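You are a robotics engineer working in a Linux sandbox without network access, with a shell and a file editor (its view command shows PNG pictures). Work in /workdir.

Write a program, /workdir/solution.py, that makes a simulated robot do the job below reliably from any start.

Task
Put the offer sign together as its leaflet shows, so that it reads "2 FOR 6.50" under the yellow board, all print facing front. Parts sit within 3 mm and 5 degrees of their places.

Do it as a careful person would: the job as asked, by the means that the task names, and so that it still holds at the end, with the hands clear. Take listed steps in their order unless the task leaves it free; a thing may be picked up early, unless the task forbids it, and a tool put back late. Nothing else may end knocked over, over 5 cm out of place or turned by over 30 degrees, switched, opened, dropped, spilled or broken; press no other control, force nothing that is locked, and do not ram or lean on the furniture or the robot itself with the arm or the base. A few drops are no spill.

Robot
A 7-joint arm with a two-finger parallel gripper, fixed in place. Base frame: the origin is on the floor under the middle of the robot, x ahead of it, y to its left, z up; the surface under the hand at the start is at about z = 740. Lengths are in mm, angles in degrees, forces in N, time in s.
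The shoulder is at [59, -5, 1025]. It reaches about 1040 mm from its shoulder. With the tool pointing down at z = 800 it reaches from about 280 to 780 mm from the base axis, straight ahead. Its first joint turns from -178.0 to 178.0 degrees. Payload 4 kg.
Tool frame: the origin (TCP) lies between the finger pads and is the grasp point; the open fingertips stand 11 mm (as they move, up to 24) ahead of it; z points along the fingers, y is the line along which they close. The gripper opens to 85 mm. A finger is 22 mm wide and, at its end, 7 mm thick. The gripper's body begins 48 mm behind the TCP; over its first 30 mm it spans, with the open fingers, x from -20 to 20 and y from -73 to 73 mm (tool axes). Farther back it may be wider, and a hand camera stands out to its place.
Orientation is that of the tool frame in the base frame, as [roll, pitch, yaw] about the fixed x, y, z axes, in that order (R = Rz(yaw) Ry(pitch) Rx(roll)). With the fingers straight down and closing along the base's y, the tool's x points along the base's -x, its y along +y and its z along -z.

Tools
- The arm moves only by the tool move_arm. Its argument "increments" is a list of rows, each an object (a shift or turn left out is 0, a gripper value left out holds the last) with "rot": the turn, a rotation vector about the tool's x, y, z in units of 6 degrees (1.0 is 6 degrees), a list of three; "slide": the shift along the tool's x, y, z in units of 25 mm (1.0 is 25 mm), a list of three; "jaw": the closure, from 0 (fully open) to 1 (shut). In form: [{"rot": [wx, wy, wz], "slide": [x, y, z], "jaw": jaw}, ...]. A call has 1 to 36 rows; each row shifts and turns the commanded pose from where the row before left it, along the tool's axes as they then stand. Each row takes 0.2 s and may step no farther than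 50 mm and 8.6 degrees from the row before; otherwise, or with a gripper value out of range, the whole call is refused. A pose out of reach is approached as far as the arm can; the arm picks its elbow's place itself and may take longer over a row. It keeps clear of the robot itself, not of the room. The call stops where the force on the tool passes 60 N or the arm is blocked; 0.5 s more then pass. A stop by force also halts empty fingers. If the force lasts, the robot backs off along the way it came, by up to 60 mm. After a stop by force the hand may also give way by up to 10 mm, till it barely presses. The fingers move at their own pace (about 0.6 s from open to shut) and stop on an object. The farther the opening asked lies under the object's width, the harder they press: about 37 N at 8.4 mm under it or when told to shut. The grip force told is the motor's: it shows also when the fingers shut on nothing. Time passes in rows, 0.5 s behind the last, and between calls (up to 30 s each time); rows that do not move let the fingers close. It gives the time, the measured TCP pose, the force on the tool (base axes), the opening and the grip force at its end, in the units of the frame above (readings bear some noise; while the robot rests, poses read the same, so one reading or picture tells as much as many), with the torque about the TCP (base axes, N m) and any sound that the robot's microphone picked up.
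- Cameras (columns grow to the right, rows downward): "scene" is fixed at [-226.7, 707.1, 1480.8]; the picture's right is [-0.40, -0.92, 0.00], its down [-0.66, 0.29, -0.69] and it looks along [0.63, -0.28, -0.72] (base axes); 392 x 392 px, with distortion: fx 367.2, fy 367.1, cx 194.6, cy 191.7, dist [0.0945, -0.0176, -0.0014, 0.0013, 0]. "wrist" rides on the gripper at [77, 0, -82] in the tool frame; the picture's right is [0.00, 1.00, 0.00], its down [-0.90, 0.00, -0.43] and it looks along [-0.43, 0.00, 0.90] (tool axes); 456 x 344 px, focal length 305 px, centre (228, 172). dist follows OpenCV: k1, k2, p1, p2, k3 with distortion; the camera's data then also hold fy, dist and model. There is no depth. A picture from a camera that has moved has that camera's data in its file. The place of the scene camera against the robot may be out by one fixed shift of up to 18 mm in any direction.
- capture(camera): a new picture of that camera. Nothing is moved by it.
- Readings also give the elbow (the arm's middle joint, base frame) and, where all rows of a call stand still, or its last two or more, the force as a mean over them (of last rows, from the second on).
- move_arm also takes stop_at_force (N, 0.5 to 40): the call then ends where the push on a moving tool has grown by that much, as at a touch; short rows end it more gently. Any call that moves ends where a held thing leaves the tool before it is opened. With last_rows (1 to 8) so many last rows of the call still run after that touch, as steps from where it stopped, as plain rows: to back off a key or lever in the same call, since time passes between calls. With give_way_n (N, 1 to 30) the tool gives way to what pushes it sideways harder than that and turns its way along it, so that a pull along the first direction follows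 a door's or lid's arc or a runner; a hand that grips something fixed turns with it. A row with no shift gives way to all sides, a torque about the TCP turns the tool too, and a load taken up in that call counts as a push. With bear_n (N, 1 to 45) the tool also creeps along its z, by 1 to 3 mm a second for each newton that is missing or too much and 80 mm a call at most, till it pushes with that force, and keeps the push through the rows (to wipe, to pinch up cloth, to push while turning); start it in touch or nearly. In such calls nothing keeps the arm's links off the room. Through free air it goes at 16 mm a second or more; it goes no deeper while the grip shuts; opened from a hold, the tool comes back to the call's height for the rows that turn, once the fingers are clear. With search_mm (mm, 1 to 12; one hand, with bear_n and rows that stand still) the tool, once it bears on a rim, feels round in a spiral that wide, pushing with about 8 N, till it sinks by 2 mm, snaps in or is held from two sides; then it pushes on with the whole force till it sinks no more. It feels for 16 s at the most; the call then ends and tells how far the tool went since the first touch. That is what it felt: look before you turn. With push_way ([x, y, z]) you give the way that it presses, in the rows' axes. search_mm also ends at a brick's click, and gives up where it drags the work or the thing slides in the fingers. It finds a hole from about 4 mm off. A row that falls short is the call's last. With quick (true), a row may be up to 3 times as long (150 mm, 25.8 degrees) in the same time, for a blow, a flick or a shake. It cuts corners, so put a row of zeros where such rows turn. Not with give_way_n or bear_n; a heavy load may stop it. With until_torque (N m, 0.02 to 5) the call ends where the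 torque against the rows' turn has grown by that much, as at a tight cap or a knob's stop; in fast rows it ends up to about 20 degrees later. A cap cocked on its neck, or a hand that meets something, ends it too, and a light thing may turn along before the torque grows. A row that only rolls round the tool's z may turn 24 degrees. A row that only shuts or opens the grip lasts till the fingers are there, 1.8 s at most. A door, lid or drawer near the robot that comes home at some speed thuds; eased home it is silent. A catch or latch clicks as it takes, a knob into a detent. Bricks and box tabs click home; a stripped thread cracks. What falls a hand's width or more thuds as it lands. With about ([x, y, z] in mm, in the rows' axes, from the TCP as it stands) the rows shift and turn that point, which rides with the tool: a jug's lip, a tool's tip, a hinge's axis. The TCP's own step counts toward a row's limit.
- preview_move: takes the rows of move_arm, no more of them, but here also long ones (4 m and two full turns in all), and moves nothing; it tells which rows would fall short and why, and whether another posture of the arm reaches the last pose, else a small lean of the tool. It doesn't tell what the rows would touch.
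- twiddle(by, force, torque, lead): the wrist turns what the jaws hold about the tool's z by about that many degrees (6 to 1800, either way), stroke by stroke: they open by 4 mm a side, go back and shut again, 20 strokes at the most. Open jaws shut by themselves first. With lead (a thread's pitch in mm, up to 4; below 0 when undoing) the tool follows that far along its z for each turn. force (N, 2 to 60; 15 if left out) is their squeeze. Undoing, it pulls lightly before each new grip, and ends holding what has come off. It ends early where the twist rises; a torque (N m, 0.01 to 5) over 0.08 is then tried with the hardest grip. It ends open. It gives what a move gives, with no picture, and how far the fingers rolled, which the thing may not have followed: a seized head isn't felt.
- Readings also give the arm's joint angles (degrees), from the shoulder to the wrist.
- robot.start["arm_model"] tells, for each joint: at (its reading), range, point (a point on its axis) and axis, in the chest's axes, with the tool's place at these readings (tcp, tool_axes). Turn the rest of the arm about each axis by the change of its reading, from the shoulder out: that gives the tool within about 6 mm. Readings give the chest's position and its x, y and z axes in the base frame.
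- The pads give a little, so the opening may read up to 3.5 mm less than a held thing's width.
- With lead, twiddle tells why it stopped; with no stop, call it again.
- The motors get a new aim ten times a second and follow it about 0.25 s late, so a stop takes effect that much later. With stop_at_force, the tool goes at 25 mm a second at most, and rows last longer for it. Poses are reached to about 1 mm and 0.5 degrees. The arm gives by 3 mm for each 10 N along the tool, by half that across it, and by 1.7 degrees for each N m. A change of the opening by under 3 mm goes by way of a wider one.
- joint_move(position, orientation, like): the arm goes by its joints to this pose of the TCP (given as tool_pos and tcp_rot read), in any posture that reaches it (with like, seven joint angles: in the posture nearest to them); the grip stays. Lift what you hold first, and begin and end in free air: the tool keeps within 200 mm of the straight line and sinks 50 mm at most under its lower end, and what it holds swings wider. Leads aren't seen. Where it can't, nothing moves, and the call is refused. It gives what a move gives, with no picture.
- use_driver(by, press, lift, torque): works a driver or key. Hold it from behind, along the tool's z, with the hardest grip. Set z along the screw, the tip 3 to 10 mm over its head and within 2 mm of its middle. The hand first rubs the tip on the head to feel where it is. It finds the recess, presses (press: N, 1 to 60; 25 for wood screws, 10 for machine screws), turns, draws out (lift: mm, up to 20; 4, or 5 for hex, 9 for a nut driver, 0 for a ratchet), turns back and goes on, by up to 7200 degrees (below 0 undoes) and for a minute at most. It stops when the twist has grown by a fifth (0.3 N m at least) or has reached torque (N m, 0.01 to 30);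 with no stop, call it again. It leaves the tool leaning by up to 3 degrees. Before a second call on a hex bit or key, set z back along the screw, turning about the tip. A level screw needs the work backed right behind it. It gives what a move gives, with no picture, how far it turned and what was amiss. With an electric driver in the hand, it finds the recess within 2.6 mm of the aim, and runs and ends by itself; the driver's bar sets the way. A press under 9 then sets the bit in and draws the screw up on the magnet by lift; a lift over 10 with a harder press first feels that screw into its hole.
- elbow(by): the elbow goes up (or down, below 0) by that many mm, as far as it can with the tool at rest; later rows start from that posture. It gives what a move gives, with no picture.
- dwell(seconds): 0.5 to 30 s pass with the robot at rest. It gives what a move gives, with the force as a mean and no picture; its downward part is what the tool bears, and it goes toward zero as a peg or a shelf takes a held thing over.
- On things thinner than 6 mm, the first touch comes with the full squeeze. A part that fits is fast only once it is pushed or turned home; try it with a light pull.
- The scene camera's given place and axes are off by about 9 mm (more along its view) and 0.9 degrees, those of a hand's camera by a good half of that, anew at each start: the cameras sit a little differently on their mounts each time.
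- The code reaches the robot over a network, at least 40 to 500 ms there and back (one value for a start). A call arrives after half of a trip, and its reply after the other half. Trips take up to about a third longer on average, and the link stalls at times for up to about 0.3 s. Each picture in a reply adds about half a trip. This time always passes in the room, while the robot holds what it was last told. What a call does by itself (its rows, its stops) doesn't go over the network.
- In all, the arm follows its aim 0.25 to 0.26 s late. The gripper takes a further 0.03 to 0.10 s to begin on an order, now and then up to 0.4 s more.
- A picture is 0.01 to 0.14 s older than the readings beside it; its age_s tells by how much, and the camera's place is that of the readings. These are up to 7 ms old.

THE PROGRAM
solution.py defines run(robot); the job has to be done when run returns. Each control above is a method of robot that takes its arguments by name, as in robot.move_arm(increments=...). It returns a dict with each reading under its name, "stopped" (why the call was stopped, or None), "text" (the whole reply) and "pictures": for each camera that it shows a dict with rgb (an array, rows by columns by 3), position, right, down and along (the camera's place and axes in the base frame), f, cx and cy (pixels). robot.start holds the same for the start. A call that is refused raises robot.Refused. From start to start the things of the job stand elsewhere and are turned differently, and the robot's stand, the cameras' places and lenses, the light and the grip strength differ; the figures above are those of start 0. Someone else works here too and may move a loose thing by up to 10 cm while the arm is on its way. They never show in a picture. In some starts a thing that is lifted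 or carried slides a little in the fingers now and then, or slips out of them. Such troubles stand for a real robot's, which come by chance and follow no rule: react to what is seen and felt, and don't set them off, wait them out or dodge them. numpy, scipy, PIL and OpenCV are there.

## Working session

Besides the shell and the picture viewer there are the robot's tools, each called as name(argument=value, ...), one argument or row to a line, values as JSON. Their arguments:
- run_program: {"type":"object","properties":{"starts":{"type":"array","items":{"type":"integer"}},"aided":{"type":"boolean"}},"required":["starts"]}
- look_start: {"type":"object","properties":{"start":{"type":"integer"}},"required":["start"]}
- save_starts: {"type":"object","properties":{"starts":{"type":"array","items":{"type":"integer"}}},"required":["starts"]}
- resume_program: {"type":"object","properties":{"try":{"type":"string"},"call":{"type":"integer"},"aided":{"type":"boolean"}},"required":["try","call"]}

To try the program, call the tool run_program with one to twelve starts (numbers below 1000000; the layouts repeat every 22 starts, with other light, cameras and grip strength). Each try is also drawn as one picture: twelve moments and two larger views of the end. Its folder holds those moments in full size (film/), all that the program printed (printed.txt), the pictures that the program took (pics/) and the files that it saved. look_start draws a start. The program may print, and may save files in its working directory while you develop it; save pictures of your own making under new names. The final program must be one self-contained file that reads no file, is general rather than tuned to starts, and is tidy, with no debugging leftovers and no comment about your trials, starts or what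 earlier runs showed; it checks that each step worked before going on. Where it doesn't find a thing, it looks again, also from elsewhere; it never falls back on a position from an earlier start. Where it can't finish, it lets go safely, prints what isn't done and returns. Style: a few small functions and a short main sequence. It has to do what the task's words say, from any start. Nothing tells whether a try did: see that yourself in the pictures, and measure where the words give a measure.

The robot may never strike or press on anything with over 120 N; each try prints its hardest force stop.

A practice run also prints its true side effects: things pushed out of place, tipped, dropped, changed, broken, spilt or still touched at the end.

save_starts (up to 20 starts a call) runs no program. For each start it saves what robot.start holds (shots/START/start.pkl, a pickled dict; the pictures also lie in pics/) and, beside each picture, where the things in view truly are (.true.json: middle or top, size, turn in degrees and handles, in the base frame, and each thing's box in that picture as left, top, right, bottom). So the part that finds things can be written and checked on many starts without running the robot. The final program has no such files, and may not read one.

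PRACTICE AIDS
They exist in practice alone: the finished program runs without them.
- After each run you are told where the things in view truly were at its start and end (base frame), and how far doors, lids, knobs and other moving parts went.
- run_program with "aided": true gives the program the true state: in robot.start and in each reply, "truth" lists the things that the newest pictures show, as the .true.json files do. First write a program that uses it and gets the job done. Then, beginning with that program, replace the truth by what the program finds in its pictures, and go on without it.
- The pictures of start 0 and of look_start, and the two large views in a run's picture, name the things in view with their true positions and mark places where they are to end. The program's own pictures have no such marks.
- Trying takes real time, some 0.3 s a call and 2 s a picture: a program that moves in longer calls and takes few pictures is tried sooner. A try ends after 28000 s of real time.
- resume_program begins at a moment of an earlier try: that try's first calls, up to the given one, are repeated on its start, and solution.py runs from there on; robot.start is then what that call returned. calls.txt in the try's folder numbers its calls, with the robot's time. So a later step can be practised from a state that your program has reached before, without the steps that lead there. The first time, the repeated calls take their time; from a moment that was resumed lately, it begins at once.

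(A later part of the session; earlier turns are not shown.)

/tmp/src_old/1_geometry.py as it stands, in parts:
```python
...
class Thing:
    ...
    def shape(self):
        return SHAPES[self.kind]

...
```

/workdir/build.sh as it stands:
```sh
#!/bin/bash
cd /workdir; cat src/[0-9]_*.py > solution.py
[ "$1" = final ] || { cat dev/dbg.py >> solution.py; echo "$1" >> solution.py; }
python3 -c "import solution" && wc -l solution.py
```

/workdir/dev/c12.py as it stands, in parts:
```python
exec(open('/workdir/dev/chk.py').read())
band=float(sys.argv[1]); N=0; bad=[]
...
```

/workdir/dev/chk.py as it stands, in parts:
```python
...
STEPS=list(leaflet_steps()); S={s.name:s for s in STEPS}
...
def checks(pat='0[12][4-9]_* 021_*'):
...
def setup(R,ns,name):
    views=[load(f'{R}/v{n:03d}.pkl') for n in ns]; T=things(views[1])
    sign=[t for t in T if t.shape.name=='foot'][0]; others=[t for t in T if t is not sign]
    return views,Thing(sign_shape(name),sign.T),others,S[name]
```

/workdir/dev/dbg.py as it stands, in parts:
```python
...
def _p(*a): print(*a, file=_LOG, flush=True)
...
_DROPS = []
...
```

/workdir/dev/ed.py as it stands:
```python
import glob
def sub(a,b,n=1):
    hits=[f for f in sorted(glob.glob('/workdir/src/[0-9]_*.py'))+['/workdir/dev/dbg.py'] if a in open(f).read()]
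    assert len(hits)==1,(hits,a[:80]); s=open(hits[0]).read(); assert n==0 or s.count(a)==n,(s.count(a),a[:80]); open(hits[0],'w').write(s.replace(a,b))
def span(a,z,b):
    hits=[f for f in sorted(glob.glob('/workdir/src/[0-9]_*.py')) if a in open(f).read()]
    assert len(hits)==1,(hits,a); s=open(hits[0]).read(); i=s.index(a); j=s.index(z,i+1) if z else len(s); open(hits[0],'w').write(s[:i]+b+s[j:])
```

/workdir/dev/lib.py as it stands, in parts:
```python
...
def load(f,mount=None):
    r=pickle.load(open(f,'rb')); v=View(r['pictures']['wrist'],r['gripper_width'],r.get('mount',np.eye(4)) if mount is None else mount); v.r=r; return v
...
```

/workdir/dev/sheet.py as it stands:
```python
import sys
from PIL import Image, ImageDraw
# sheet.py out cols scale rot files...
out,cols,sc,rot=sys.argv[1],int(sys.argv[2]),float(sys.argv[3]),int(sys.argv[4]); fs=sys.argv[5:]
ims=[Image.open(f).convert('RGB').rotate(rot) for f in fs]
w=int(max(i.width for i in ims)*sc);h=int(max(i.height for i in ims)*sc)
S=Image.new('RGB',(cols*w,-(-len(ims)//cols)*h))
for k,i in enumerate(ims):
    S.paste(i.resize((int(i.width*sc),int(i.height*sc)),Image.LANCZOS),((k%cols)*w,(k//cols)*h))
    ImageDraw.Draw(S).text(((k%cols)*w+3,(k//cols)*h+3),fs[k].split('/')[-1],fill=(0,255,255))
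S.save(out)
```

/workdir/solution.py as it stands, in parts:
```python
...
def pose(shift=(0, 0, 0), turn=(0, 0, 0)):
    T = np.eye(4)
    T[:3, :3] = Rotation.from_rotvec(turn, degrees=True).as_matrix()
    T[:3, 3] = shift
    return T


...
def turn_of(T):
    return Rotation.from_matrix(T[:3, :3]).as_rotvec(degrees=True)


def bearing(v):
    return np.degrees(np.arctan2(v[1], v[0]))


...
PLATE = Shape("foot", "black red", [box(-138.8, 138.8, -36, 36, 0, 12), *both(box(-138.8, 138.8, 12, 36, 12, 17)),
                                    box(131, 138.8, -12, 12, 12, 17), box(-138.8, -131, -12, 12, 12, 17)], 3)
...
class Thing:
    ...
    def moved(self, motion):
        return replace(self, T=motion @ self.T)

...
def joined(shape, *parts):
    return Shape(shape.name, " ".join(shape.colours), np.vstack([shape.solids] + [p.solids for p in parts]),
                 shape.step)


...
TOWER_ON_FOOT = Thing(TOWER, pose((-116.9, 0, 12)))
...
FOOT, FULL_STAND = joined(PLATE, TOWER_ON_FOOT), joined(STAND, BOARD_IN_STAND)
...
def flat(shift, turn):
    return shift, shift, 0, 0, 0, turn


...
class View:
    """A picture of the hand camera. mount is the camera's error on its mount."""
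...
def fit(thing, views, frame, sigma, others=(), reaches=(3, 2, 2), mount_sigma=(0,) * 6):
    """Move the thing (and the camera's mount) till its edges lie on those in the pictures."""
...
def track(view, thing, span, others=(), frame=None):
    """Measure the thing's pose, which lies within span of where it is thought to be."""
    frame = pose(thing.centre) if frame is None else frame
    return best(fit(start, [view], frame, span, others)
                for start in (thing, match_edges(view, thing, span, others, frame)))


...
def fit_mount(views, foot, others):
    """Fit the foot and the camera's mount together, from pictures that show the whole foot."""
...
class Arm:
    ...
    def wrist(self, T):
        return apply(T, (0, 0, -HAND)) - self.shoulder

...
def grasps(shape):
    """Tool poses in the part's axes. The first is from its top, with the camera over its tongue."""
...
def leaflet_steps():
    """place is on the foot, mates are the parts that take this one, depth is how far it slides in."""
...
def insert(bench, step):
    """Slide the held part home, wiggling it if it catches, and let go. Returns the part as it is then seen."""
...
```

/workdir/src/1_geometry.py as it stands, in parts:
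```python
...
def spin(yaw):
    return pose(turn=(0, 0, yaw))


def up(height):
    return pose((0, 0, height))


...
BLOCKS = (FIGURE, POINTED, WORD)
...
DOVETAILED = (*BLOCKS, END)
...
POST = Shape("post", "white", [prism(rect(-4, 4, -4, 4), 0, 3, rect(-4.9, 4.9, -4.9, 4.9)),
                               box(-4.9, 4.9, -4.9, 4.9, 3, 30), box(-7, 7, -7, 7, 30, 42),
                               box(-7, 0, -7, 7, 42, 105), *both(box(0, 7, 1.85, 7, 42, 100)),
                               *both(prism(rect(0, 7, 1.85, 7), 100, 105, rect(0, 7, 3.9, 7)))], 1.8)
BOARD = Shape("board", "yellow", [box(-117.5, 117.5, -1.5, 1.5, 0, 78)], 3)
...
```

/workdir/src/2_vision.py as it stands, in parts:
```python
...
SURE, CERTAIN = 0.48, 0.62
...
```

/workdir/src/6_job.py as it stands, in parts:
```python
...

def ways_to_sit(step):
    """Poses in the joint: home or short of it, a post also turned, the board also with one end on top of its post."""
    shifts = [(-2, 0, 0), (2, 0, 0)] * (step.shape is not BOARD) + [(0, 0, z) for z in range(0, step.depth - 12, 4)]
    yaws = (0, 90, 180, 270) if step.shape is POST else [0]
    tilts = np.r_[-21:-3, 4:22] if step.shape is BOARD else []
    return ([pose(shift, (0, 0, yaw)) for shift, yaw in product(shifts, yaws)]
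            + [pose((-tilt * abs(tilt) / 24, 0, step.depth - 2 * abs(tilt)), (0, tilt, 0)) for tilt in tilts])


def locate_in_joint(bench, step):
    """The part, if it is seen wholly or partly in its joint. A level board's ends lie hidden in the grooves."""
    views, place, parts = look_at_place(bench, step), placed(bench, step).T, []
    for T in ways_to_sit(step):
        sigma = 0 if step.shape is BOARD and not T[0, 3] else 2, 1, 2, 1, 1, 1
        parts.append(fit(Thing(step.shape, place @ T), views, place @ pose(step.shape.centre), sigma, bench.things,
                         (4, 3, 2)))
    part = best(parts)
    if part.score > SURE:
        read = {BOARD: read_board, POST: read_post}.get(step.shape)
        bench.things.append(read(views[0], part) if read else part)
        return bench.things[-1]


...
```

```bash
cd /workdir && cat src/2_vision.py
```

```text
# ---------------------------------------------------------------- seeing

CAMERA = pose((77, 0, -81.6), (0, -25.5, 0)) @ spin(90)
SURE, CERTAIN = 0.48, 0.62
Edges = namedtuple("Edges", "points pixels normals lengths")


def blur(image, sigma):
    return cv2.GaussianBlur(np.float32(image), (0, 0), sigma)


def leading(things, count):
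    return sorted(things, key=lambda thing: -thing.score)[:count]


def best(things):
    return leading(things, 1)[0]


def flat(shift, turn):
    return shift, shift, 0, 0, 0, turn


def sample(image, pixels):
    return cv2.remap(image, np.float32(pixels), None, cv2.INTER_LINEAR, borderMode=cv2.BORDER_REPLICATE)


class View:
    """A picture of the hand camera. mount is the camera's error on its mount."""

    def __init__(self, picture, opening, mount):
        self.image, self.mount = blur(picture["rgb"], 0.6), mount
        self.focal, self.middle = picture["f"], np.array([picture["cx"], picture["cy"]]) - 0.5
        axes = np.column_stack([picture["right"], picture["down"], picture["along"]])
        self.given = pose(picture["position"], turn_of(axes))
        self.tool = self.given @ inv(CAMERA)
        self.fingers = apply(self.tool, hand_shape(round(opening)).solids[:6])

    @property
    def eye(self):
        return (self.given @ self.mount)[:3, 3]

    def project(self, points):
        p = apply(inv(self.given @ self.mount), points)
        return self.focal * p[..., :2] / np.maximum(p[..., 2:], 1) + self.middle

    def project_moved(self, moves, points):
        return self.project(points @ moves[:, :3, :3].transpose(0, 2, 1) + moves[:, None, :3, 3])

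    def point_at(self, pixel, z):
        ray = (self.given @ self.mount)[:3, :3] @ np.append((pixel - self.middle) / self.focal, 1)
        return self.eye + ray * (z - self.eye[2]) / min(ray[2], -0.01)

    def cover(self, solids):
        """Mask of the pixels that these solids cover, slightly widened."""
        mask = np.zeros(self.image.shape[:2], np.uint8)
        for corners in self.project(solids):
            cv2.fillConvexPoly(mask, cv2.convexHull(np.int32(np.round(corners))), 1)
        return np.float32(cv2.dilate(mask, np.ones((5, 5))))

    @cached_property
    def free(self):
        free = 1 - self.cover(self.fingers)
        free[[0, -1]] = free[:, [0, -1]] = 0
        return free

    @cached_property
    def masks(self):
        """How much each pixel looks like each material, judged against the table's own colour."""
        r, g, b = np.log(self.image + 8).transpose(2, 0, 1)
        beige = (abs(r - g - 0.1) < 0.17) & (abs(b - g + 0.25) < 0.19) & (g > np.percentile(g, 35))
        red, blue, light = (c - np.median(c[beige] if beige.any() else c) for c in (r - g, b - g, g))
        masks = {
            "red": ramp(red, 0.15, 0.4) * ramp(blue + 0.35 * red, -0.11, 0.14),
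            "black": ramp(3 * blue - light, 0.5, 0.9) * ramp(light, -0.05, -0.25) * ramp(abs(red), 0.35, 0.22),
            "wood": ramp(red - blue, 0.06, 0.2) * ramp(red, 0.45, 0.35) * ramp(blue, -0.6, -0.4),
            "yellow": ramp(blue, -0.3, -0.6),
            "white": ramp(blue - red, 0.07, 0.17) * ramp(light, -0.8, -0.5),
            "table": ramp(abs(red) + abs(blue), 0.17, 0.08) * ramp(light, -1.1, -0.7)}
        return {name: np.float32(mask) * self.free for name, mask in masks.items()}

    @cached_property
    def edge_field(self):
        """Edge strength, as a vector at twice the angle of the edge's normal."""
        image = np.log(blur(self.image, 0.8) + 25)
        gy, gx = np.gradient(image, axis=(0, 1))
        xx, yy, xy = (gx * gx).sum(2), (gy * gy).sum(2), (gx * gy).sum(2)
        return blur(np.dstack([xx - yy, 2 * xy]) / (xx + yy + 0.05 ** 2)[..., None], 0.7)

    def edges(self, thing, others=()):
        """The thing's edge points that this picture should show."""
        shape = thing.shape
        points = apply(thing.T, shape.points)
        pixels = self.project(points)
        along = self.project(apply(thing.T, shape.points + shape.along)) - pixels
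        scale = norm(along, axis=1)
        seen = ((pixels > 4) & (pixels < np.array(self.image.shape[1::-1]) - 5)).all(1)
        seen &= scale * norm(points - self.eye, axis=1) > 0.2 * self.focal
        solids = np.concatenate([thing.solids, self.fingers] + [other.solids for other in others])
        seen[seen] = ~hidden(points[seen], self.eye, solids)
        in_shadow = points[:, 2] < TABLE + 1
        lengths = scale * shape.step * np.where(in_shadow, 0.4, 1)
        return Edges(shape.points[seen], pixels[seen],
                     along[seen, ::-1] * (-1, 1) / scale[seen, None], lengths[seen])

    def nearest_steps(self, edges, reach):
        """For each edge point: how far along its normal the picture has a step, and how clear it is."""
        if not len(edges.points):
            return np.zeros(0), np.zeros(0)
        offsets = np.arange(-reach - 1.5, reach + 1.6, 0.5)
        across = edges.pixels[:, None] + offsets[:, None] * edges.normals[:, None]
        along = edges.normals[:, None, ::-1] * (-1, 1)
        colour = sum(sample(self.image, across + k * along) for k in (-1.5, -0.5, 0.5, 1.5)) / 4
        slope = norm(colour[:, 4:] + colour[:, 3:-1] - colour[:, 1:-3] - colour[:, :-4], axis=2) / 3
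        left, mid, right, offsets = slope[:, :-2], slope[:, 1:-1], slope[:, 2:], offsets[3:-3]
        merit = ((mid >= left) & (mid > right)) * mid / (mid + 15) * np.exp(-(offsets / reach) ** 2)
        best = np.arange(len(merit)), merit.argmax(1)
        left, mid, right, found = left[best], mid[best], right[best], merit[best] > 0
        fine = found * 0.25 * (right - left) / np.maximum(2 * mid - left - right, 1e-3)
        return offsets[best[1]] + fine, found * mid ** 2 / (mid ** 2 + 16)

    def support(self, thing, others=()):
        """The share of the thing's expected edges that the picture bears out."""
        edges = self.edges(thing, others)
        offset, clearness = self.nearest_steps(edges, 2)
        return edges.lengths @ (clearness * np.exp(-offset ** 2)) / (edges.lengths.sum() + 15)


def fit(thing, views, frame, sigma, others=(), reaches=(3, 2, 2), mount_sigma=(0,) * 6):
    """Move the thing (and the camera's mount) till its edges lie on those in the pictures."""
    sigma = np.diag(np.r_[sigma, mount_sigma])
    sigma = sigma[sigma.any(1)]
    mount, x, eye = views[0].mount, np.zeros(len(sigma)), np.eye(len(sigma))

    def posed(x):
        change = x @ sigma
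        for view in views:
            view.mount = mount @ pose(change[6:9], change[9:])
        return thing.moved(frame @ pose(change[:3], change[3:6]) @ inv(frame))

    def across(x):
        T = posed(x).T
        return np.concatenate([(view.project(apply(T, e.points)) * e.normals).sum(1)
                               for view, e in zip(views, edges)])

    for reach in reaches:
        edges = [view.edges(posed(x), others) for view in views]
        offset, weight = np.hstack([view.nearest_steps(e, reach) for view, e in zip(views, edges)])
        weight *= np.concatenate([e.lengths for e in edges]) / 3
        slopes = (np.array([across(x + 0.01 * d) for d in eye]) - across(x)) / 0.01
        step = np.zeros(len(x))
        for scale in reach * np.array([0.7, 0.4, 0.25, 0.25]):
            weighted = slopes * weight / (1 + ((step @ slopes - offset) / scale) ** 2)
            step = np.linalg.solve(weighted @ slopes.T + eye, weighted @ offset - x)
        x = x + step
    result = posed(x)
    result.score = np.mean([view.support(result, others) for view in views])
    return result


def match_edges(view, thing, span, others, frame):
    """Move the thing, within span, to where its edges best meet those of the picture."""
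    edges = view.edges(thing, others)
    if len(edges.points) < 10:
        return replace(thing, score=0.0)
    points, (nx, ny) = apply(thing.T, edges.points), edges.normals.T
    swing = np.radians(norm(points - frame[:3, 3], axis=1).mean())
    pixels = np.repeat([1, swing], 3) * span * view.focal / norm(points - view.eye, axis=1).mean()
    moves = nudges(frame, span, np.round(pixels / 2))
    weights = np.c_[nx * nx - ny * ny, 2 * nx * ny] * edges.lengths[:, None] / edges.lengths.sum()
    merit = np.concatenate([np.tensordot(sample(view.edge_field, view.project_moved(some, points)), weights)
                            for some in np.array_split(moves, len(moves) // 400 + 1)])
    return replace(thing.moved(moves[merit.argmax()]), score=merit.max())


def track(view, thing, span, others=(), frame=None):
    """Measure the thing's pose, which lies within span of where it is thought to be."""
    frame = pose(thing.centre) if frame is None else frame
    return best(fit(start, [view], frame, span, others)
                for start in (thing, match_edges(view, thing, span, others, frame)))


def colour_mask(view, shape, others):
    """+1 where the picture has the shape's colours, -1 where it has not, 0 where something hides it."""
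    mask = np.minimum(sum(view.masks[colour] for colour in shape.colours), 1)
    if shape in (*BLOCKS, BOARD):
        outlines, _ = cv2.findContours(np.uint8(mask > 0.5), cv2.RETR_EXTERNAL, cv2.CHAIN_APPROX_NONE)
        filled = cv2.drawContours(np.zeros_like(mask), outlines, -1, 1, cv2.FILLED)
        mask = np.maximum(mask, cv2.erode(filled, np.ones((3, 3))))
    return np.float32((2 * mask - 1) * view.free * np.prod([1 - view.cover(t.solids) for t in others], axis=0))


def coloured(views, thing):
    """Whether most of the thing shows its own colour."""
    inner = (thing.points + thing.centre) / 2
    return sum(sample(colour_mask(view, thing.shape, ()), view.project(inner)[None]).sum() for view in views) > 0


def match_outline(masks, thing, span, steps=2):
    """Move the thing, within span, to where its outline best holds each view's colour mask."""
    cloud, moves, merit = apply(thing.T, thing.shape.cloud), nudges(pose(thing.centre), span, steps), 0
    for view, mask in masks.items():
        inside = hidden(2 * cloud - view.eye, view.eye, thing.solids)
        weights = np.where(inside, 0.5 / max(inside.sum(), 1), -0.5 / max((~inside).sum(), 1))
        merit += sample(mask, view.project_moved(moves, cloud)) @ weights / len(masks)
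    return replace(thing.moved(moves[merit.argmax()]), score=merit.max())


def explain(view, shapes, pixel, others=()):
    """The shape and pose of a standing thing that best explain the picture around this pixel."""
    masks, guesses, size = {view: colour_mask(view, shapes[0], others)}, [], shapes[0].size.max()
    reach, steps, keep = (size * 0.45 - 10, 7, 2) if size > 80 else (8, 2, 12)
    for shape, yaw in product(shapes, range(0, 180, 15)):
        spot = view.point_at(pixel, TABLE + shape.centre[2])
        guess = match_outline(masks, on_table(shape, spot, spin(yaw)), flat(reach, 0), steps)
        guesses.append(match_outline(masks, guess, flat(reach / 4, 6 * (size > 80))))
    span = flat(7, 400 / size)
    guesses = [match_edges(view, match_outline(masks, guess, flat(reach / 10, 2)).turned(spin(yaw)), span, others,
                           pose(guess.centre)) for guess, yaw in product(leading(guesses, keep), (0, 180))]
    things = [fit(guess, [view], pose(guess.centre), span, others) for guess in leading(guesses, 5)]
    return best(replace(t, score=(t.score + match_outline(masks, t, flat(0, 0)).score) / 2) for t in things)


def settled(thing):
    """The thing resting squarely on the table."""
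    axis = abs(thing.T[2, :3]).argmax()
    tilt = np.cross(thing.T[:3, axis], (0, 0, np.sign(thing.T[2, axis])))
    tilt /= np.sinc(np.arcsin(norm(tilt)) / np.pi)
    return on_table(thing.shape, thing.centre, pose(turn=np.degrees(tilt)) @ thing.T)


def explain_fallen(masks, shape, spot, others):
    """The pose, any way up, of a thing near this spot that best explains several pictures."""
    def refined(guess, reaches):
        return fit(guess, views, pose(guess.centre), (5, 5, 5, 8, 8, 8), others, reaches)

    views, reach = list(masks), shape.size.max() / 3.5
    turns = Rotation.random(400, random_state=0).as_rotvec(degrees=True)
    guesses = [match_outline(masks, Thing(shape, pose(spot, turn) @ pose(-shape.centre)), (reach, reach, 16, 0, 0, 0))
               for turn in turns]
    for share, keep in (1, 40), (0.7, 20), (0.5, 10), (0.3, 6), (0.15, 4):
        span = share * np.repeat([reach / 3, 12], 3)
        guesses = [match_outline(masks, guess, span, 1) for guess in leading(guesses, keep)]
    alike = [turn for turn in SQUARE_TURNS if np.allclose(abs(turn[:3, :3]) @ shape.size, shape.size, atol=14)]
    things = [refined(match_outline(masks, guess.turned(turn), (2, 2, 2, 3, 3, 3), 1), (6, 4, 3, 2))
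              for guess, turn in product([*guesses, settled(guesses[0])], alike)]
    for jolts in np.random.default_rng(0).normal(0, np.repeat([2, 250 / shape.size.max()], 3), (3, 12, 6)):
        starts = [*alike, *[pose(jolt[:3], jolt[3:]) for jolt in jolts]]
        things += [refined(best(things).turned(turn), (3, 3, 2)) for turn in starts]
    thing = best(things)
    return replace(thing, T=settled(thing).T) if abs(settled(thing).solids - thing.solids).max() < 3 else thing


def patches(masks, shape, near):
    """Places where the views agree on the shape's colour, the likeliest first."""
    grid = np.mgrid[-360:361:5, -360:361:5, 3:132:8].T + (*near[:2], TABLE)
    votes = np.array([[sample(mask, view.project(level)) for level in grid] for view, mask in masks.items()])
    filled = np.maximum(votes.sum(0) / (abs(votes).sum(0) + 1), 0)
    sigma = np.median(shape.size) / 15
    blobs = np.array([blur(level, sigma) - blur(level, 4 * sigma) for level in filled])
    blobs /= 1 + (norm((grid - near)[..., :2], axis=-1) / 200) ** 2
    peaks = (blobs == maximum_filter(blobs, (21, 13, 13))) & (blobs > 0.08)
    return grid[peaks][np.argsort(-blobs[peaks])]


def detect(view, shapes, others=()):
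    """Everything in the picture that might have one of these shapes, apart from the other things."""
    mask = np.maximum(colour_mask(view, shapes[0], others), 0)
    size = np.sqrt(np.prod(np.sort(shapes[0].size)[1:]))
    sigma = size / 3.5 * view.focal / (view.eye[2] - TABLE)
    blobs = blur(mask, sigma) - 0.8 * blur(mask, 2 * sigma)
    peaks = (blobs == maximum_filter(blobs, int(2 * sigma) + 1)) & (blobs > 0.08)
    peaks &= blur(view.masks["table"], 2.5 * sigma) > 0.25
    pixels = sorted(np.argwhere(peaks), key=lambda p: -blobs[tuple(p)])[:10 if size < 60 else 4]
    return [explain(view, shapes, pixel[::-1], others) for pixel in pixels]


def find_leaflet(views, guess):
    """The leaflet is white paper with bare table in front of it and at both sides."""
    x, y = np.mgrid[-260:261:20, -138:0:12].reshape(2, -1)
    paper = (abs(x) < 210) & (y > -96.5)
    points = np.c_[x, y, paper * (y + 96.5) * 1.42]
    for share in (1, 0.2, 0.05):
        moves = nudges(guess, np.array([240, 150, 0, 0, 0, 35]) * share, 7)
        merit = sum(sample(view.masks["white"] - view.masks["table"],
                           view.project_moved(moves, apply(guess, points))) for view in views)
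        guess = moves[(np.clip(merit, -1, 1) @ (paper - paper.mean())).argmax()] @ guess
    return Thing(LEAFLET, guess)


def find(views, shapes, count, others, heading=(0, 0, 0)):
    """Up to count things of these shapes, each taken from the picture that shows it best."""
    found, guesses = [], [(thing.score + 0.3 * sample(view.free, view.project(thing.points)[None]).mean(), thing)
                          for view in views for thing in detect(view, shapes, others)
                          if thing.score > SURE and thing.T[:3, 0] @ heading >= 0]
    for _, thing in sorted(guesses, key=lambda guess: -guess[0]):
        if overlap(thing, others + found) < 0.03:
            found.append(thing)
    return found[:count]


def fit_mount(views, foot, others):
    """Fit the foot and the camera's mount together, from pictures that show the whole foot."""
    seen = []
    for view in views:
        view.mount, guess, masks = pose(), foot, {view: colour_mask(view, foot.shape, ())}
        for span in (24, 8):
            guess = match_outline(masks, guess, (span, span, span / 2, 0, 0, span / 8), 3)
        seen.append(track(view, guess, (5, 5, 9, 0, 0, 1.5), others))
    terms = np.vstack([np.c_[np.eye(3)[:, :2], -view.given[:3, :3]] for view in views])
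    answer = np.linalg.lstsq(terms, np.concatenate([t.centre - foot.centre for t in seen]), rcond=None)[0]
    for view in views:
        view.mount = pose(answer[2:])
    foot = on_table(foot.shape, foot.centre[:2] + answer[:2], spin(bearing(sum(t.T[:, 0] for t in seen))))
    return fit(foot, views, foot.T, flat(9, 2), others, (6, 5, 4, 3), (9, 9, 9, 0.6, 0.6, 0.6)), views[0].mount
```

View /workdir/runs/031_start334/film.png

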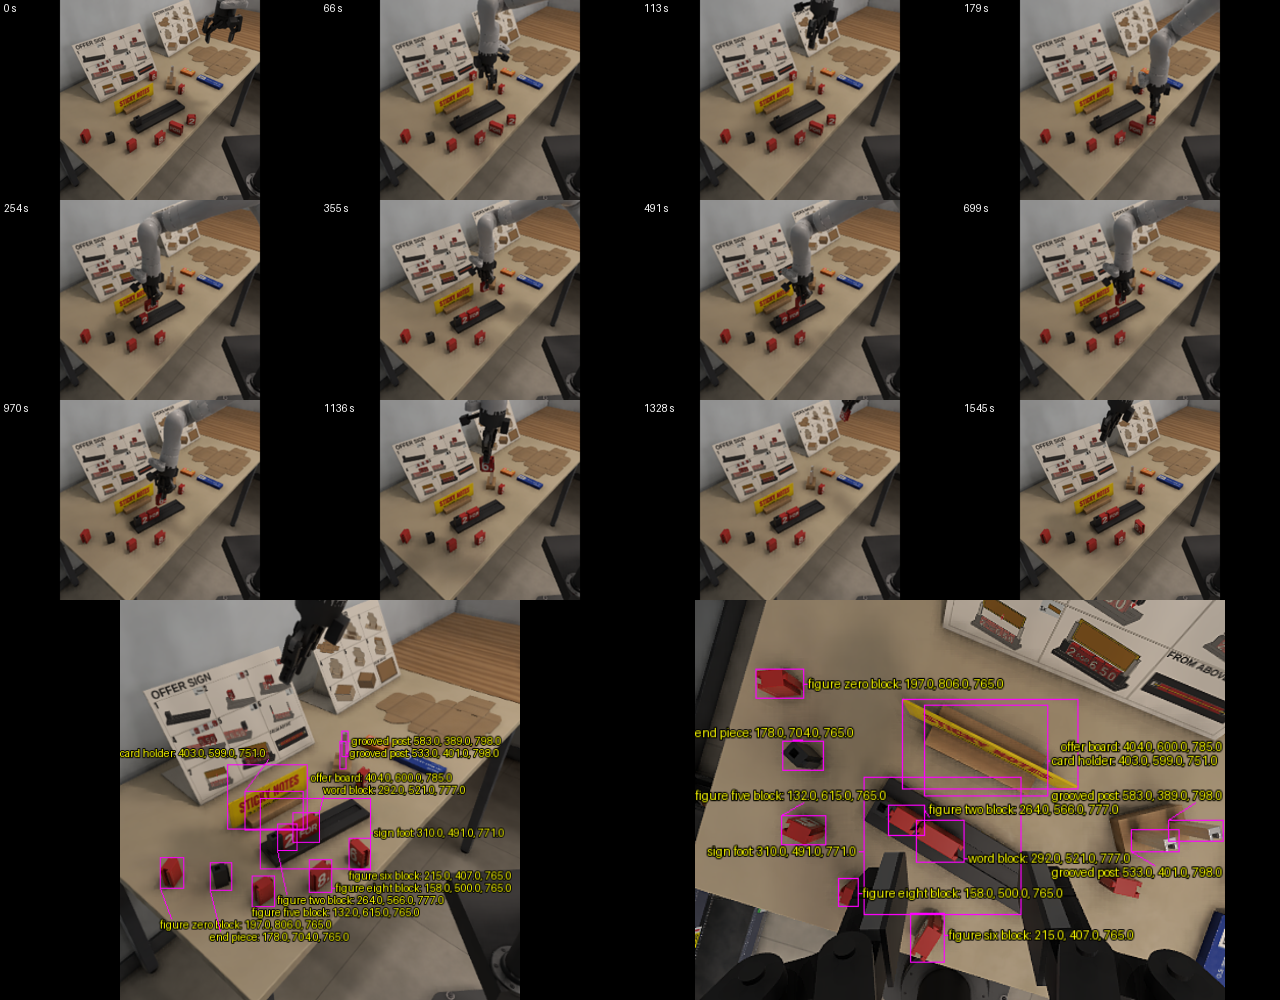

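```bash
cd /workdir && P=runs/031_start334/pics; python3 dev/sheet.py /tmp/s.png 2 1.7 0 $P/116_wrist.png $P/130_wrist.png $P/135_wrist.png $P/158_wrist.png; cat dev/real.py | head -40; cat dev/show.py
```

```text
import sys; sys.argv=sys.argv[:1]
exec(open('/workdir/dev/drops.py').read())
def real(R,n,name):
    ns,p,spot,o=pickle.load(open(f'/workdir/runs/{R}/fallen{n:03d}.pkl','rb')); v=load(f'/workdir/runs/{R}/v{n:03d}.pkl')
    b=bench_of(int(R.split('start')[1])%22); b.views=[FV()]; part=unpack(p)
    b.things=[t for t in things(v) if norm(t.centre-part.centre)>25]+[part]; b.sign=[t.shape for t in b.things if t.shape.name=='foot'][0]
    b.area=[t.points[:,:2] for t in b.things if t.shape is not LEAFLET]
    return b,[s for s in leaflet_steps() if s.name==name][0],part
# usage: show.py scale cols run:pic[,pic..] ...   (scale>2 crops about last fit; pic with 'r' = raw)
exec(open('/workdir/dev/lib.py').read())
sc=float(sys.argv[1]); L=[]
for a in sys.argv[3:]:
    R,ks=a.split(':'); R=sorted(glob.glob('/workdir/runs/*'+(R if '_' in R else 'start'+R)))[-1]
    F=pickle.load(open(R+'/fits.pkl','rb'))
    for k in ks.split(','):
        n=int(k.strip('rt')); v=load(R+'/v%03d.pkl'%n); T=[unpack(p) for m,tag,p in F if m==n and not tag.startswith('read')]
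        if 't' in k: T=things(v)+things(v,'held')
        im=draw(v,[] if 'r' in k else T,sc,text=sc<=2)
        if sc>2: im=crop(im,v.project(min(T,key=lambda t:t.shape.size.max()).centre),sc,440,440)
        cv2.putText(im,R.split('start')[-1]+':%d'%n,(3,14),0,.5,(255,255,0)); L.append(im)
sheet(L,int(sys.argv[2]))
```

View /tmp/s.png

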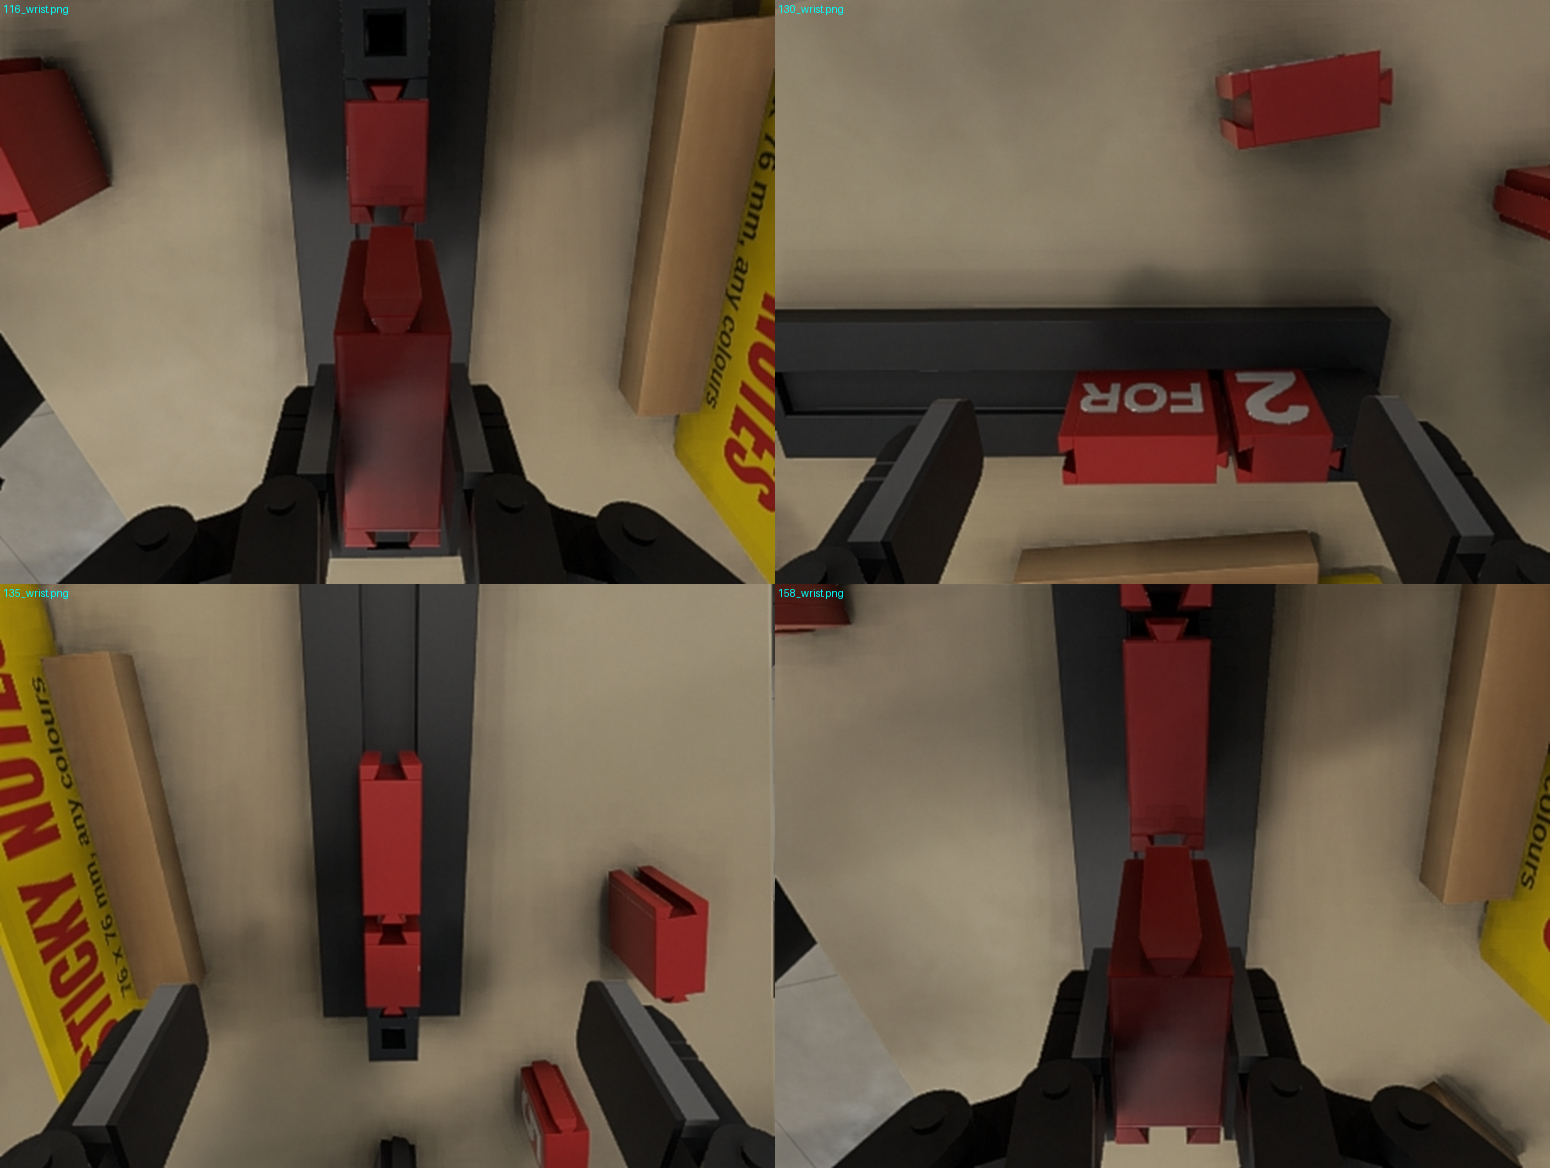

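```bash
cd /workdir && cat > dev/r334.py <<'E'
import sys,json,glob; sys.path.insert(0,'/workdir')
from solution import *
from PIL import Image
np.set_printoptions(precision=2,suppress=True)
R='/workdir/runs/031_start334/pics/'
def V(n,opening=85,mount=pose()):
    d=json.load(open(R+'%03d_wrist.json'%n)); d['rgb']=np.array(Image.open(R+'%03d_wrist.png'%n).convert('RGB')); return View(d,opening,mount)
ns=[int(f[-14:-11]) for f in sorted(glob.glob(R+'*wrist.json'))]
foot=Thing(FOOT,pose((310,491,740),(0,0,-59)))
views=[V(n) for n in ns[10:16]]
foot,views[0].mount=fit_mount(views[:4],foot,[])
foot=fit(foot,views,foot.T,flat(5,1),[],(5,4,3,2,2),(5,5,5,.6,.6,.6)); M=views[0].mount
print(foot.T[:3,3],bearing(foot.T[:,0]),foot.score,M[:3,3],turn_of(M))
steps=list(leaflet_steps()); st=steps[1]
sign=Thing(joined(PLATE,TOWER_ON_FOOT,Thing(steps[0].shape,steps[0].place)),foot.T)
vs=[V(130,85,M),V(135,85,M)]; place=foot.T@st.place
for x in (-2,0,2,4,6,8,10,14,18):
    p=fit(Thing(st.shape,place@pose((x,0,0))),vs,place@pose(st.shape.centre),(2,1,2,1,1,1),[sign],(4,3,2))
    print(x,'%.2f'%p.score,(inv(place)@p.T)[:3,3],turn_of(inv(place)@p.T))
v=V(116,22,M); g=grasps(st.shape)[0]; h=Thing(st.shape,inv(g.T)).moved(v.tool)
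s=track(v,h,(10,.3,16,.2,6,.2),frame=v.tool); print('in hand',s.score,(inv(h.T)@s.T)[:3,3],turn_of(inv(h.T)@s.T), 'rel place',(inv(place)@s.T)[:3,3])
for x in (-6,-3,0,3,6):
  for z in (-6,0,6):
    s=fit(Thing(st.shape,h.T@pose((x,0,z))),[v],v.tool,(10,.3,16,.2,6,.2)); print(x,z,'%.2f'%s.score,(inv(h.T)@s.T)[:3,3],turn_of(inv(h.T)@s.T))
E
python3 dev/r334.py
```

```text
[310.3  490.82 740.  ] -58.543376058464155 0.7226984741464891 [-1.15 -2.55 -0.74] [-0.68  0.25  0.31]
-2 0.60 [-0.22 -0.19  1.06] [-0.09 -0.38 -0.02]
0 0.59 [-0.1  -0.2   1.09] [-0.09 -0.14  0.03]
2 0.58 [ 1.24 -0.21  1.08] [-0.12  0.31  0.15]
4 0.58 [ 2.84 -0.09  1.02] [-0.02 -0.27 -0.04]
6 0.80 [ 7.08 -0.11  0.98] [-0.07 -0.1   0.07]
8 0.80 [ 7.09 -0.1   0.98] [-0.06 -0.11  0.06]
10 0.54 [11.24 -0.27  1.07] [-0.2   0.13  0.07]
14 0.55 [11.42 -0.32  1.05] [-0.26  0.19  0.09]
18 0.40 [17.57 -0.05  1.1 ] [ 0.05 -0.21 -0.04]
in hand 0.6822290279487572 [-0.86  0.46 -7.91] [ 0.25 -0.19 -0.05] rel place [-0.08  1.22 63.65]
-6 -6 0.37 [ -3.32   0.05 -10.11] [ 0.06 -0.03 -0.08]
-6 0 0.34 [-1.93  0.2  -2.32] [ 0.19 -2.19 -0.08]
-6 6 0.28 [-4.07  0.02  1.  ] [ 0.02  1.13 -0.09]
-3 -6 0.68 [-0.87  0.45 -7.9 ] [ 0.26 -0.17 -0.07]
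-3 0 0.37 [-0.91  0.37 -0.91] [ 0.21 -0.65 -0.11]
-3 6 0.35 [-1.52  0.33  2.31] [ 0.12  0.89 -0.1 ]
0 -6 0.47 [-2.09  0.36 -4.45] [ 0.12  1.   -0.03]
0 0 0.33 [-1.64  0.35  0.3 ] [ 0.17  1.17 -0.09]
0 6 0.32 [-2.32  0.33  3.85] [ 0.05  3.4  -0.06]
3 -6 0.34 [ 4.5  -0.43 -6.86] [-0.03 -1.97 -0.08]
3 0 0.32 [-2.43  0.31  1.78] [ 0.16  3.63 -0.09]
3 6 0.29 [-3.22  0.32  3.13] [ 0.06  6.36 -0.07]
6 -6 0.32 [ 6.32 -0.56 -6.06] [-0.06 -1.56 -0.05]
6 0 0.20 [ 0.42 -0.06  0.39] [ 0.02  3.91 -0.03]
6 6 0.19 [-0.54  0.03  2.38] [-0.05  7.95  0.02]
```

```bash
cd /workdir && python3 - <<'E'
exec(open('dev/ed.py').read())
span('def ways_to_sit(step):','def locate_in_joint','''def ways_to_sit(step):
    """Poses in the joint: home or short of it; also a block outside its groove, a post turned, the board cocked."""
    ways = [up(z) for z in range(0, step.depth - 12, 4)]
    if step.shape is POST:
        return [T @ spin(yaw) for T in [*ways, pose((-2, 0, 0)), pose((2, 0, 0))] for yaw in range(0, 360, 90)]
    if step.shape is BOARD:
        return ways + [pose((-tilt * abs(tilt) / 24, 0, step.depth - 2 * abs(tilt)), (0, tilt, 0))
                       for tilt in np.r_[-21:-3, 4:22]]
    return ways + [pose((x, 0, z)) for x, z in product(range(-2, 20, 2), (0, 5))]


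''')
E
./build.sh; cat dev/chk.py; cat dev/lib.py | head -30
```

```text
1532 solution.py
exec(open('/workdir/dev/lib.py').read())
import re
STEPS=list(leaflet_steps()); S={s.name:s for s in STEPS}
@lru_cache(None)
def sign_shape(name):
    k=[s.name for s in STEPS].index(name); return joined(PLATE,TOWER_ON_FOOT,*[Thing(s.shape,s.place) for s in STEPS[:k]])
def checks(pat='0[12][4-9]_* 021_*'):
    for R in sorted(sum([glob.glob('/workdir/runs/'+p) for p in pat.split()],[])):
        if not os.path.exists(R+'/log.txt'): continue
        pics=[]; seat=None
        for l in open(R+'/log.txt'):
            m=re.match(r'  \[pic (\d+)',l)
            if m: pics.append(int(m[1]))
            if 'PICKED' in l: seat=None
            if 'SEAT' in l: seat=np.array(re.findall(r'-?\d+\.\d*',l)[:3],float)
            m=re.match(r'  CHECK (.*?) (absent|\d\.\d\d.*)$',l)
            if m and m[1] in S: yield R,pics[-2:],m[1],m[2],seat
def setup(R,ns,name):
    views=[load(f'{R}/v{n:03d}.pkl') for n in ns]; T=things(views[1])
    sign=[t for t in T if t.shape.name=='foot'][0]; others=[t for t in T if t is not sign]
    return views,Thing(sign_shape(name),sign.T),others,S[name]
import glob,pickle,json,time,sys,os
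os.environ['OPENBLAS_NUM_THREADS']='1'
for f in sorted(glob.glob('/workdir/src/[0-9]_*.py')): exec(compile(open(f).read(),f,'exec'))
np.set_printoptions(precision=2,suppress=True,linewidth=200)
def load(f,mount=None):
    r=pickle.load(open(f,'rb')); v=View(r['pictures']['wrist'],r['gripper_width'],r.get('mount',np.eye(4)) if mount is None else mount); v.r=r; return v
def draw(v,things,sc=2,text=True,fingers=False):
    im=cv2.resize((255*(v.r['pictures']['wrist']['rgb']/255.)**.75).astype('uint8'),None,fx=sc,fy=sc,interpolation=cv2.INTER_CUBIC)
    for t in things:
        e=v.edges(t); d,w=v.nearest_steps(e,2)
        for p,ww,dd in zip(e.pixels,w,d):
            cv2.circle(im,tuple(np.round(((p+.5)*sc-.5)*16).astype(int).tolist()),8 if sc<3 else 14,(0,255,0) if ww>.4 and abs(dd)<.7 else (0,0,255),-1,cv2.LINE_AA,4)
        if text: cv2.putText(im,'%s %.2f'%((t.text or t.shape.name[-5:]),t.score),tuple((np.clip(v.project(t.centre),8,[420,340])*sc+[8,0]).astype(int).tolist()),0,.42,(255,255,255))
    if fingers:
        cs,_=cv2.findContours(cv2.resize(np.uint8(v.cover(v.fingers)),None,fx=sc,fy=sc),cv2.RETR_LIST,cv2.CHAIN_APPROX_NONE); cv2.drawContours(im,cs,-1,(255,0,255))
    return im
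def sheet(L,cols,name='/workdir/pics/a.png'):
    L=list(L)
    while len(L)%cols: L.append(L[0]*0)
    cv2.imwrite(name,np.vstack([np.hstack(L[i:i+cols]) for i in range(0,len(L),cols)])[...,::-1])
_ALL=[FIGURE,POINTED,WORD,END,TOWER,POST,BOARD,RACK,STAND,LEAFLET,FOOT,FULL_STAND]
def unpack(p):
    s=[s for s in _ALL if s.solids.shape==p[2].shape and abs(s.solids-p[2]).max()<4]
    return Thing(s[0] if s else Shape(p[0],' '.join(p[1]),p[2],p[3]),p[4],p[5],p[6])
def things(v,k='things'): return [unpack(p) for p in v.r[k]]
def crop(im,c,sc,w,h):
    M=np.float32([[1,0,w/2-c[0]*sc],[0,1,h/2-c[1]*sc]]).round(); return cv2.warpAffine(im,M,(w,h))
def d6(T): return '%s %s'%(T[:3,3].round(2),turn_of(T).round(2))

if os.path.exists('/workdir/pics/a.png'): os.remove('/workdir/pics/a.png')
```

```bash
cd /workdir && cat > dev/c13.py <<'E'
exec(open('/workdir/dev/chk.py').read())
from multiprocessing import Pool
def one(c):
    R,ns,name,old,seat=c
    views,sign,others,step=setup(R,ns,name); part=Thing(step.shape,sign.T@step.place)
    sign=track(views[1],sign,flat(8,2),others+[part],part.T)
    k=[s.name for s in STEPS].index(name)
    if step.shape in BLOCKS:
        o=others+[Thing(s.shape,sign.T@s.place) for s in STEPS[:k+1]]
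        sign.T=fit(Thing(FOOT,sign.T),views,part.T,flat(2,1),o,(4,3,2)).T
    place=sign.T@step.place; t=time.process_time()
    P=[fit(Thing(step.shape,place@T),views,place@pose(step.shape.centre),(2,1,2,1,1,1),others+[sign],(4,3,2)) for T in ways_to_sit(step)]
    d=np.array([norm(p.centre-Thing(step.shape,place).centre) for p in P]); s=np.array([p.score for p in P])
    return R[-12:],ns,name,s[d<3].max(initial=0),s[d>=3].max(initial=0),d[s.argmax()],time.process_time()-t
C=[c for c in checks('02[6-9]_*') if S[c[2]].shape in DOVETAILED]
with Pool(os.cpu_count()) as p: O=p.map(one,C)
print(len(O),'time',np.mean([o[-1] for o in O]))
for o in sorted(O,key=lambda o:o[3]-o[4])[:16]: print(o[:3],np.array(o[3:6]))
for n in S:
    a=np.array([o[3:5] for o in O if o[2]==n and o[3]>SURE])
    if len(a): print(n,len(a),np.percentile(a[:,0],[0,5,50]),np.percentile(a[:,1],[50,95,100]))
E
nproc; time python3 dev/c13.py
```

```text
2
299 time 0.5912775478461537
('029_start299', [66, 67], 'end piece') [0.22 0.31 5.38]
('027_start280', [39, 40], '2') [0.2  0.28 4.84]
('029_start297', [84, 85], 'end piece') [0.32 0.4  5.38]
('026_start259', [46, 47], 'FOR') [ 0.23  0.3  38.69]
('026_start260', [39, 40], '2') [0.17 0.23 3.88]
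('026_start258', [39, 40], '2') [ 0.23  0.3  13.82]
('026_start261', [39, 40], '2') [0.21 0.27 5.25]
('029_start302', [39, 40], '2') [0.21 0.26 4.31]
('029_start297', [68, 69], 'end piece') [0.29 0.34 5.38]
('026_start256', [39, 40], '2') [ 0.28  0.33 12.85]
('027_start284', [67, 68], 'end piece') [0.28 0.32 4.85]
('026_start259', [95, 96], '0') [0.23 0.28 3.43]
('026_start254', [66, 67], 'end piece') [0.21 0.25 5.92]
('026_start264', [43, 44], '2') [ 0.23  0.28 16.22]
('026_start264', [77, 78], '5') [ 0.29  0.33 36.97]
('026_start255', [65, 66], '6.') [ 0.23  0.27 15.42]
2 46 [0.61 0.67 0.75] [0.53 0.59 0.63]
FOR 46 [0.62 0.66 0.76] [0.55 0.6  0.64]
6. 46 [0.59 0.62 0.73] [0.52 0.58 0.58]
5 46 [0.57 0.61 0.73] [0.52 0.57 0.59]
0 46 [0.57 0.63 0.73] [0.54 0.58 0.61]
end piece 46 [0.58 0.6  0.66] [0.41 0.53 0.54]
real	2m1.100s
user	3m48.788s
sys	0m6.562s
```

```bash
cd /workdir && sed -i 's/^for o in sorted(O,key=lambda o:o\[3\]-o\[4\])\[:16\]/print("absent max",max(max(o[3:5]) for o in O if o[3]<SURE))\nfor o in sorted([o for o in O if max(o[3:5])>SURE],key=lambda o:o[3]-o[4])[:10]/; /^for n in S:/,$d' dev/c13.py && python3 dev/c13.py
```

```text
299 time 0.6135093860702343
absent max 0.4039766771885127
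('027_start282', [55, 56], '0') [0.64 0.55 1.43]
('026_start257', [67, 68], '6.') [0.6  0.51 1.2 ]
('028_start289', [51, 52], '5') [0.64 0.55 1.22]
('026_start257', [75, 76], '5') [0.61 0.51 0.49]
('027_start282', [49, 50], '5') [0.63 0.53 1.3 ]
('027_start274', [53, 54], '0') [0.57 0.46 0.64]
('026_start261', [60, 61], 'FOR') [0.68 0.56 0.91]
('028_start295', [36, 37], 'FOR') [0.68 0.56 1.32]
('027_start281', [47, 48], '6.') [0.65 0.53 0.67]
('026_start261', [65, 66], '6.') [0.62 0.5  0.89]
```

```bash
cd /workdir && cat >> dev/dbg.py <<'E'

_sight = sight_joint
def sight_joint(bench, step):
    seat, joint = _sight(bench, step)
    if 'out:' + step.name not in _DROPS: return seat, joint
    _DROPS.remove('out:' + step.name); _p('INJECTED outside'); D = pose((7 + 3 * (step.name == '0'), 0, 0))
    return seat @ D, joint @ D
E
python3 -c "
import json; print(json.load(open('runs/031_start334/pics/000_scene.json'))['position'])"
```

```text
[-392.4, 552.9, 1465.2]
```

```bash
cd /workdir && ./build.sh "_SETS=[['out:2','out:0'], ['out:FOR','out:end piece'], ['out:6.','out:end piece'], ['out:5','out:0','out:end piece'], []]"
```

```text
1539 solution.py
```

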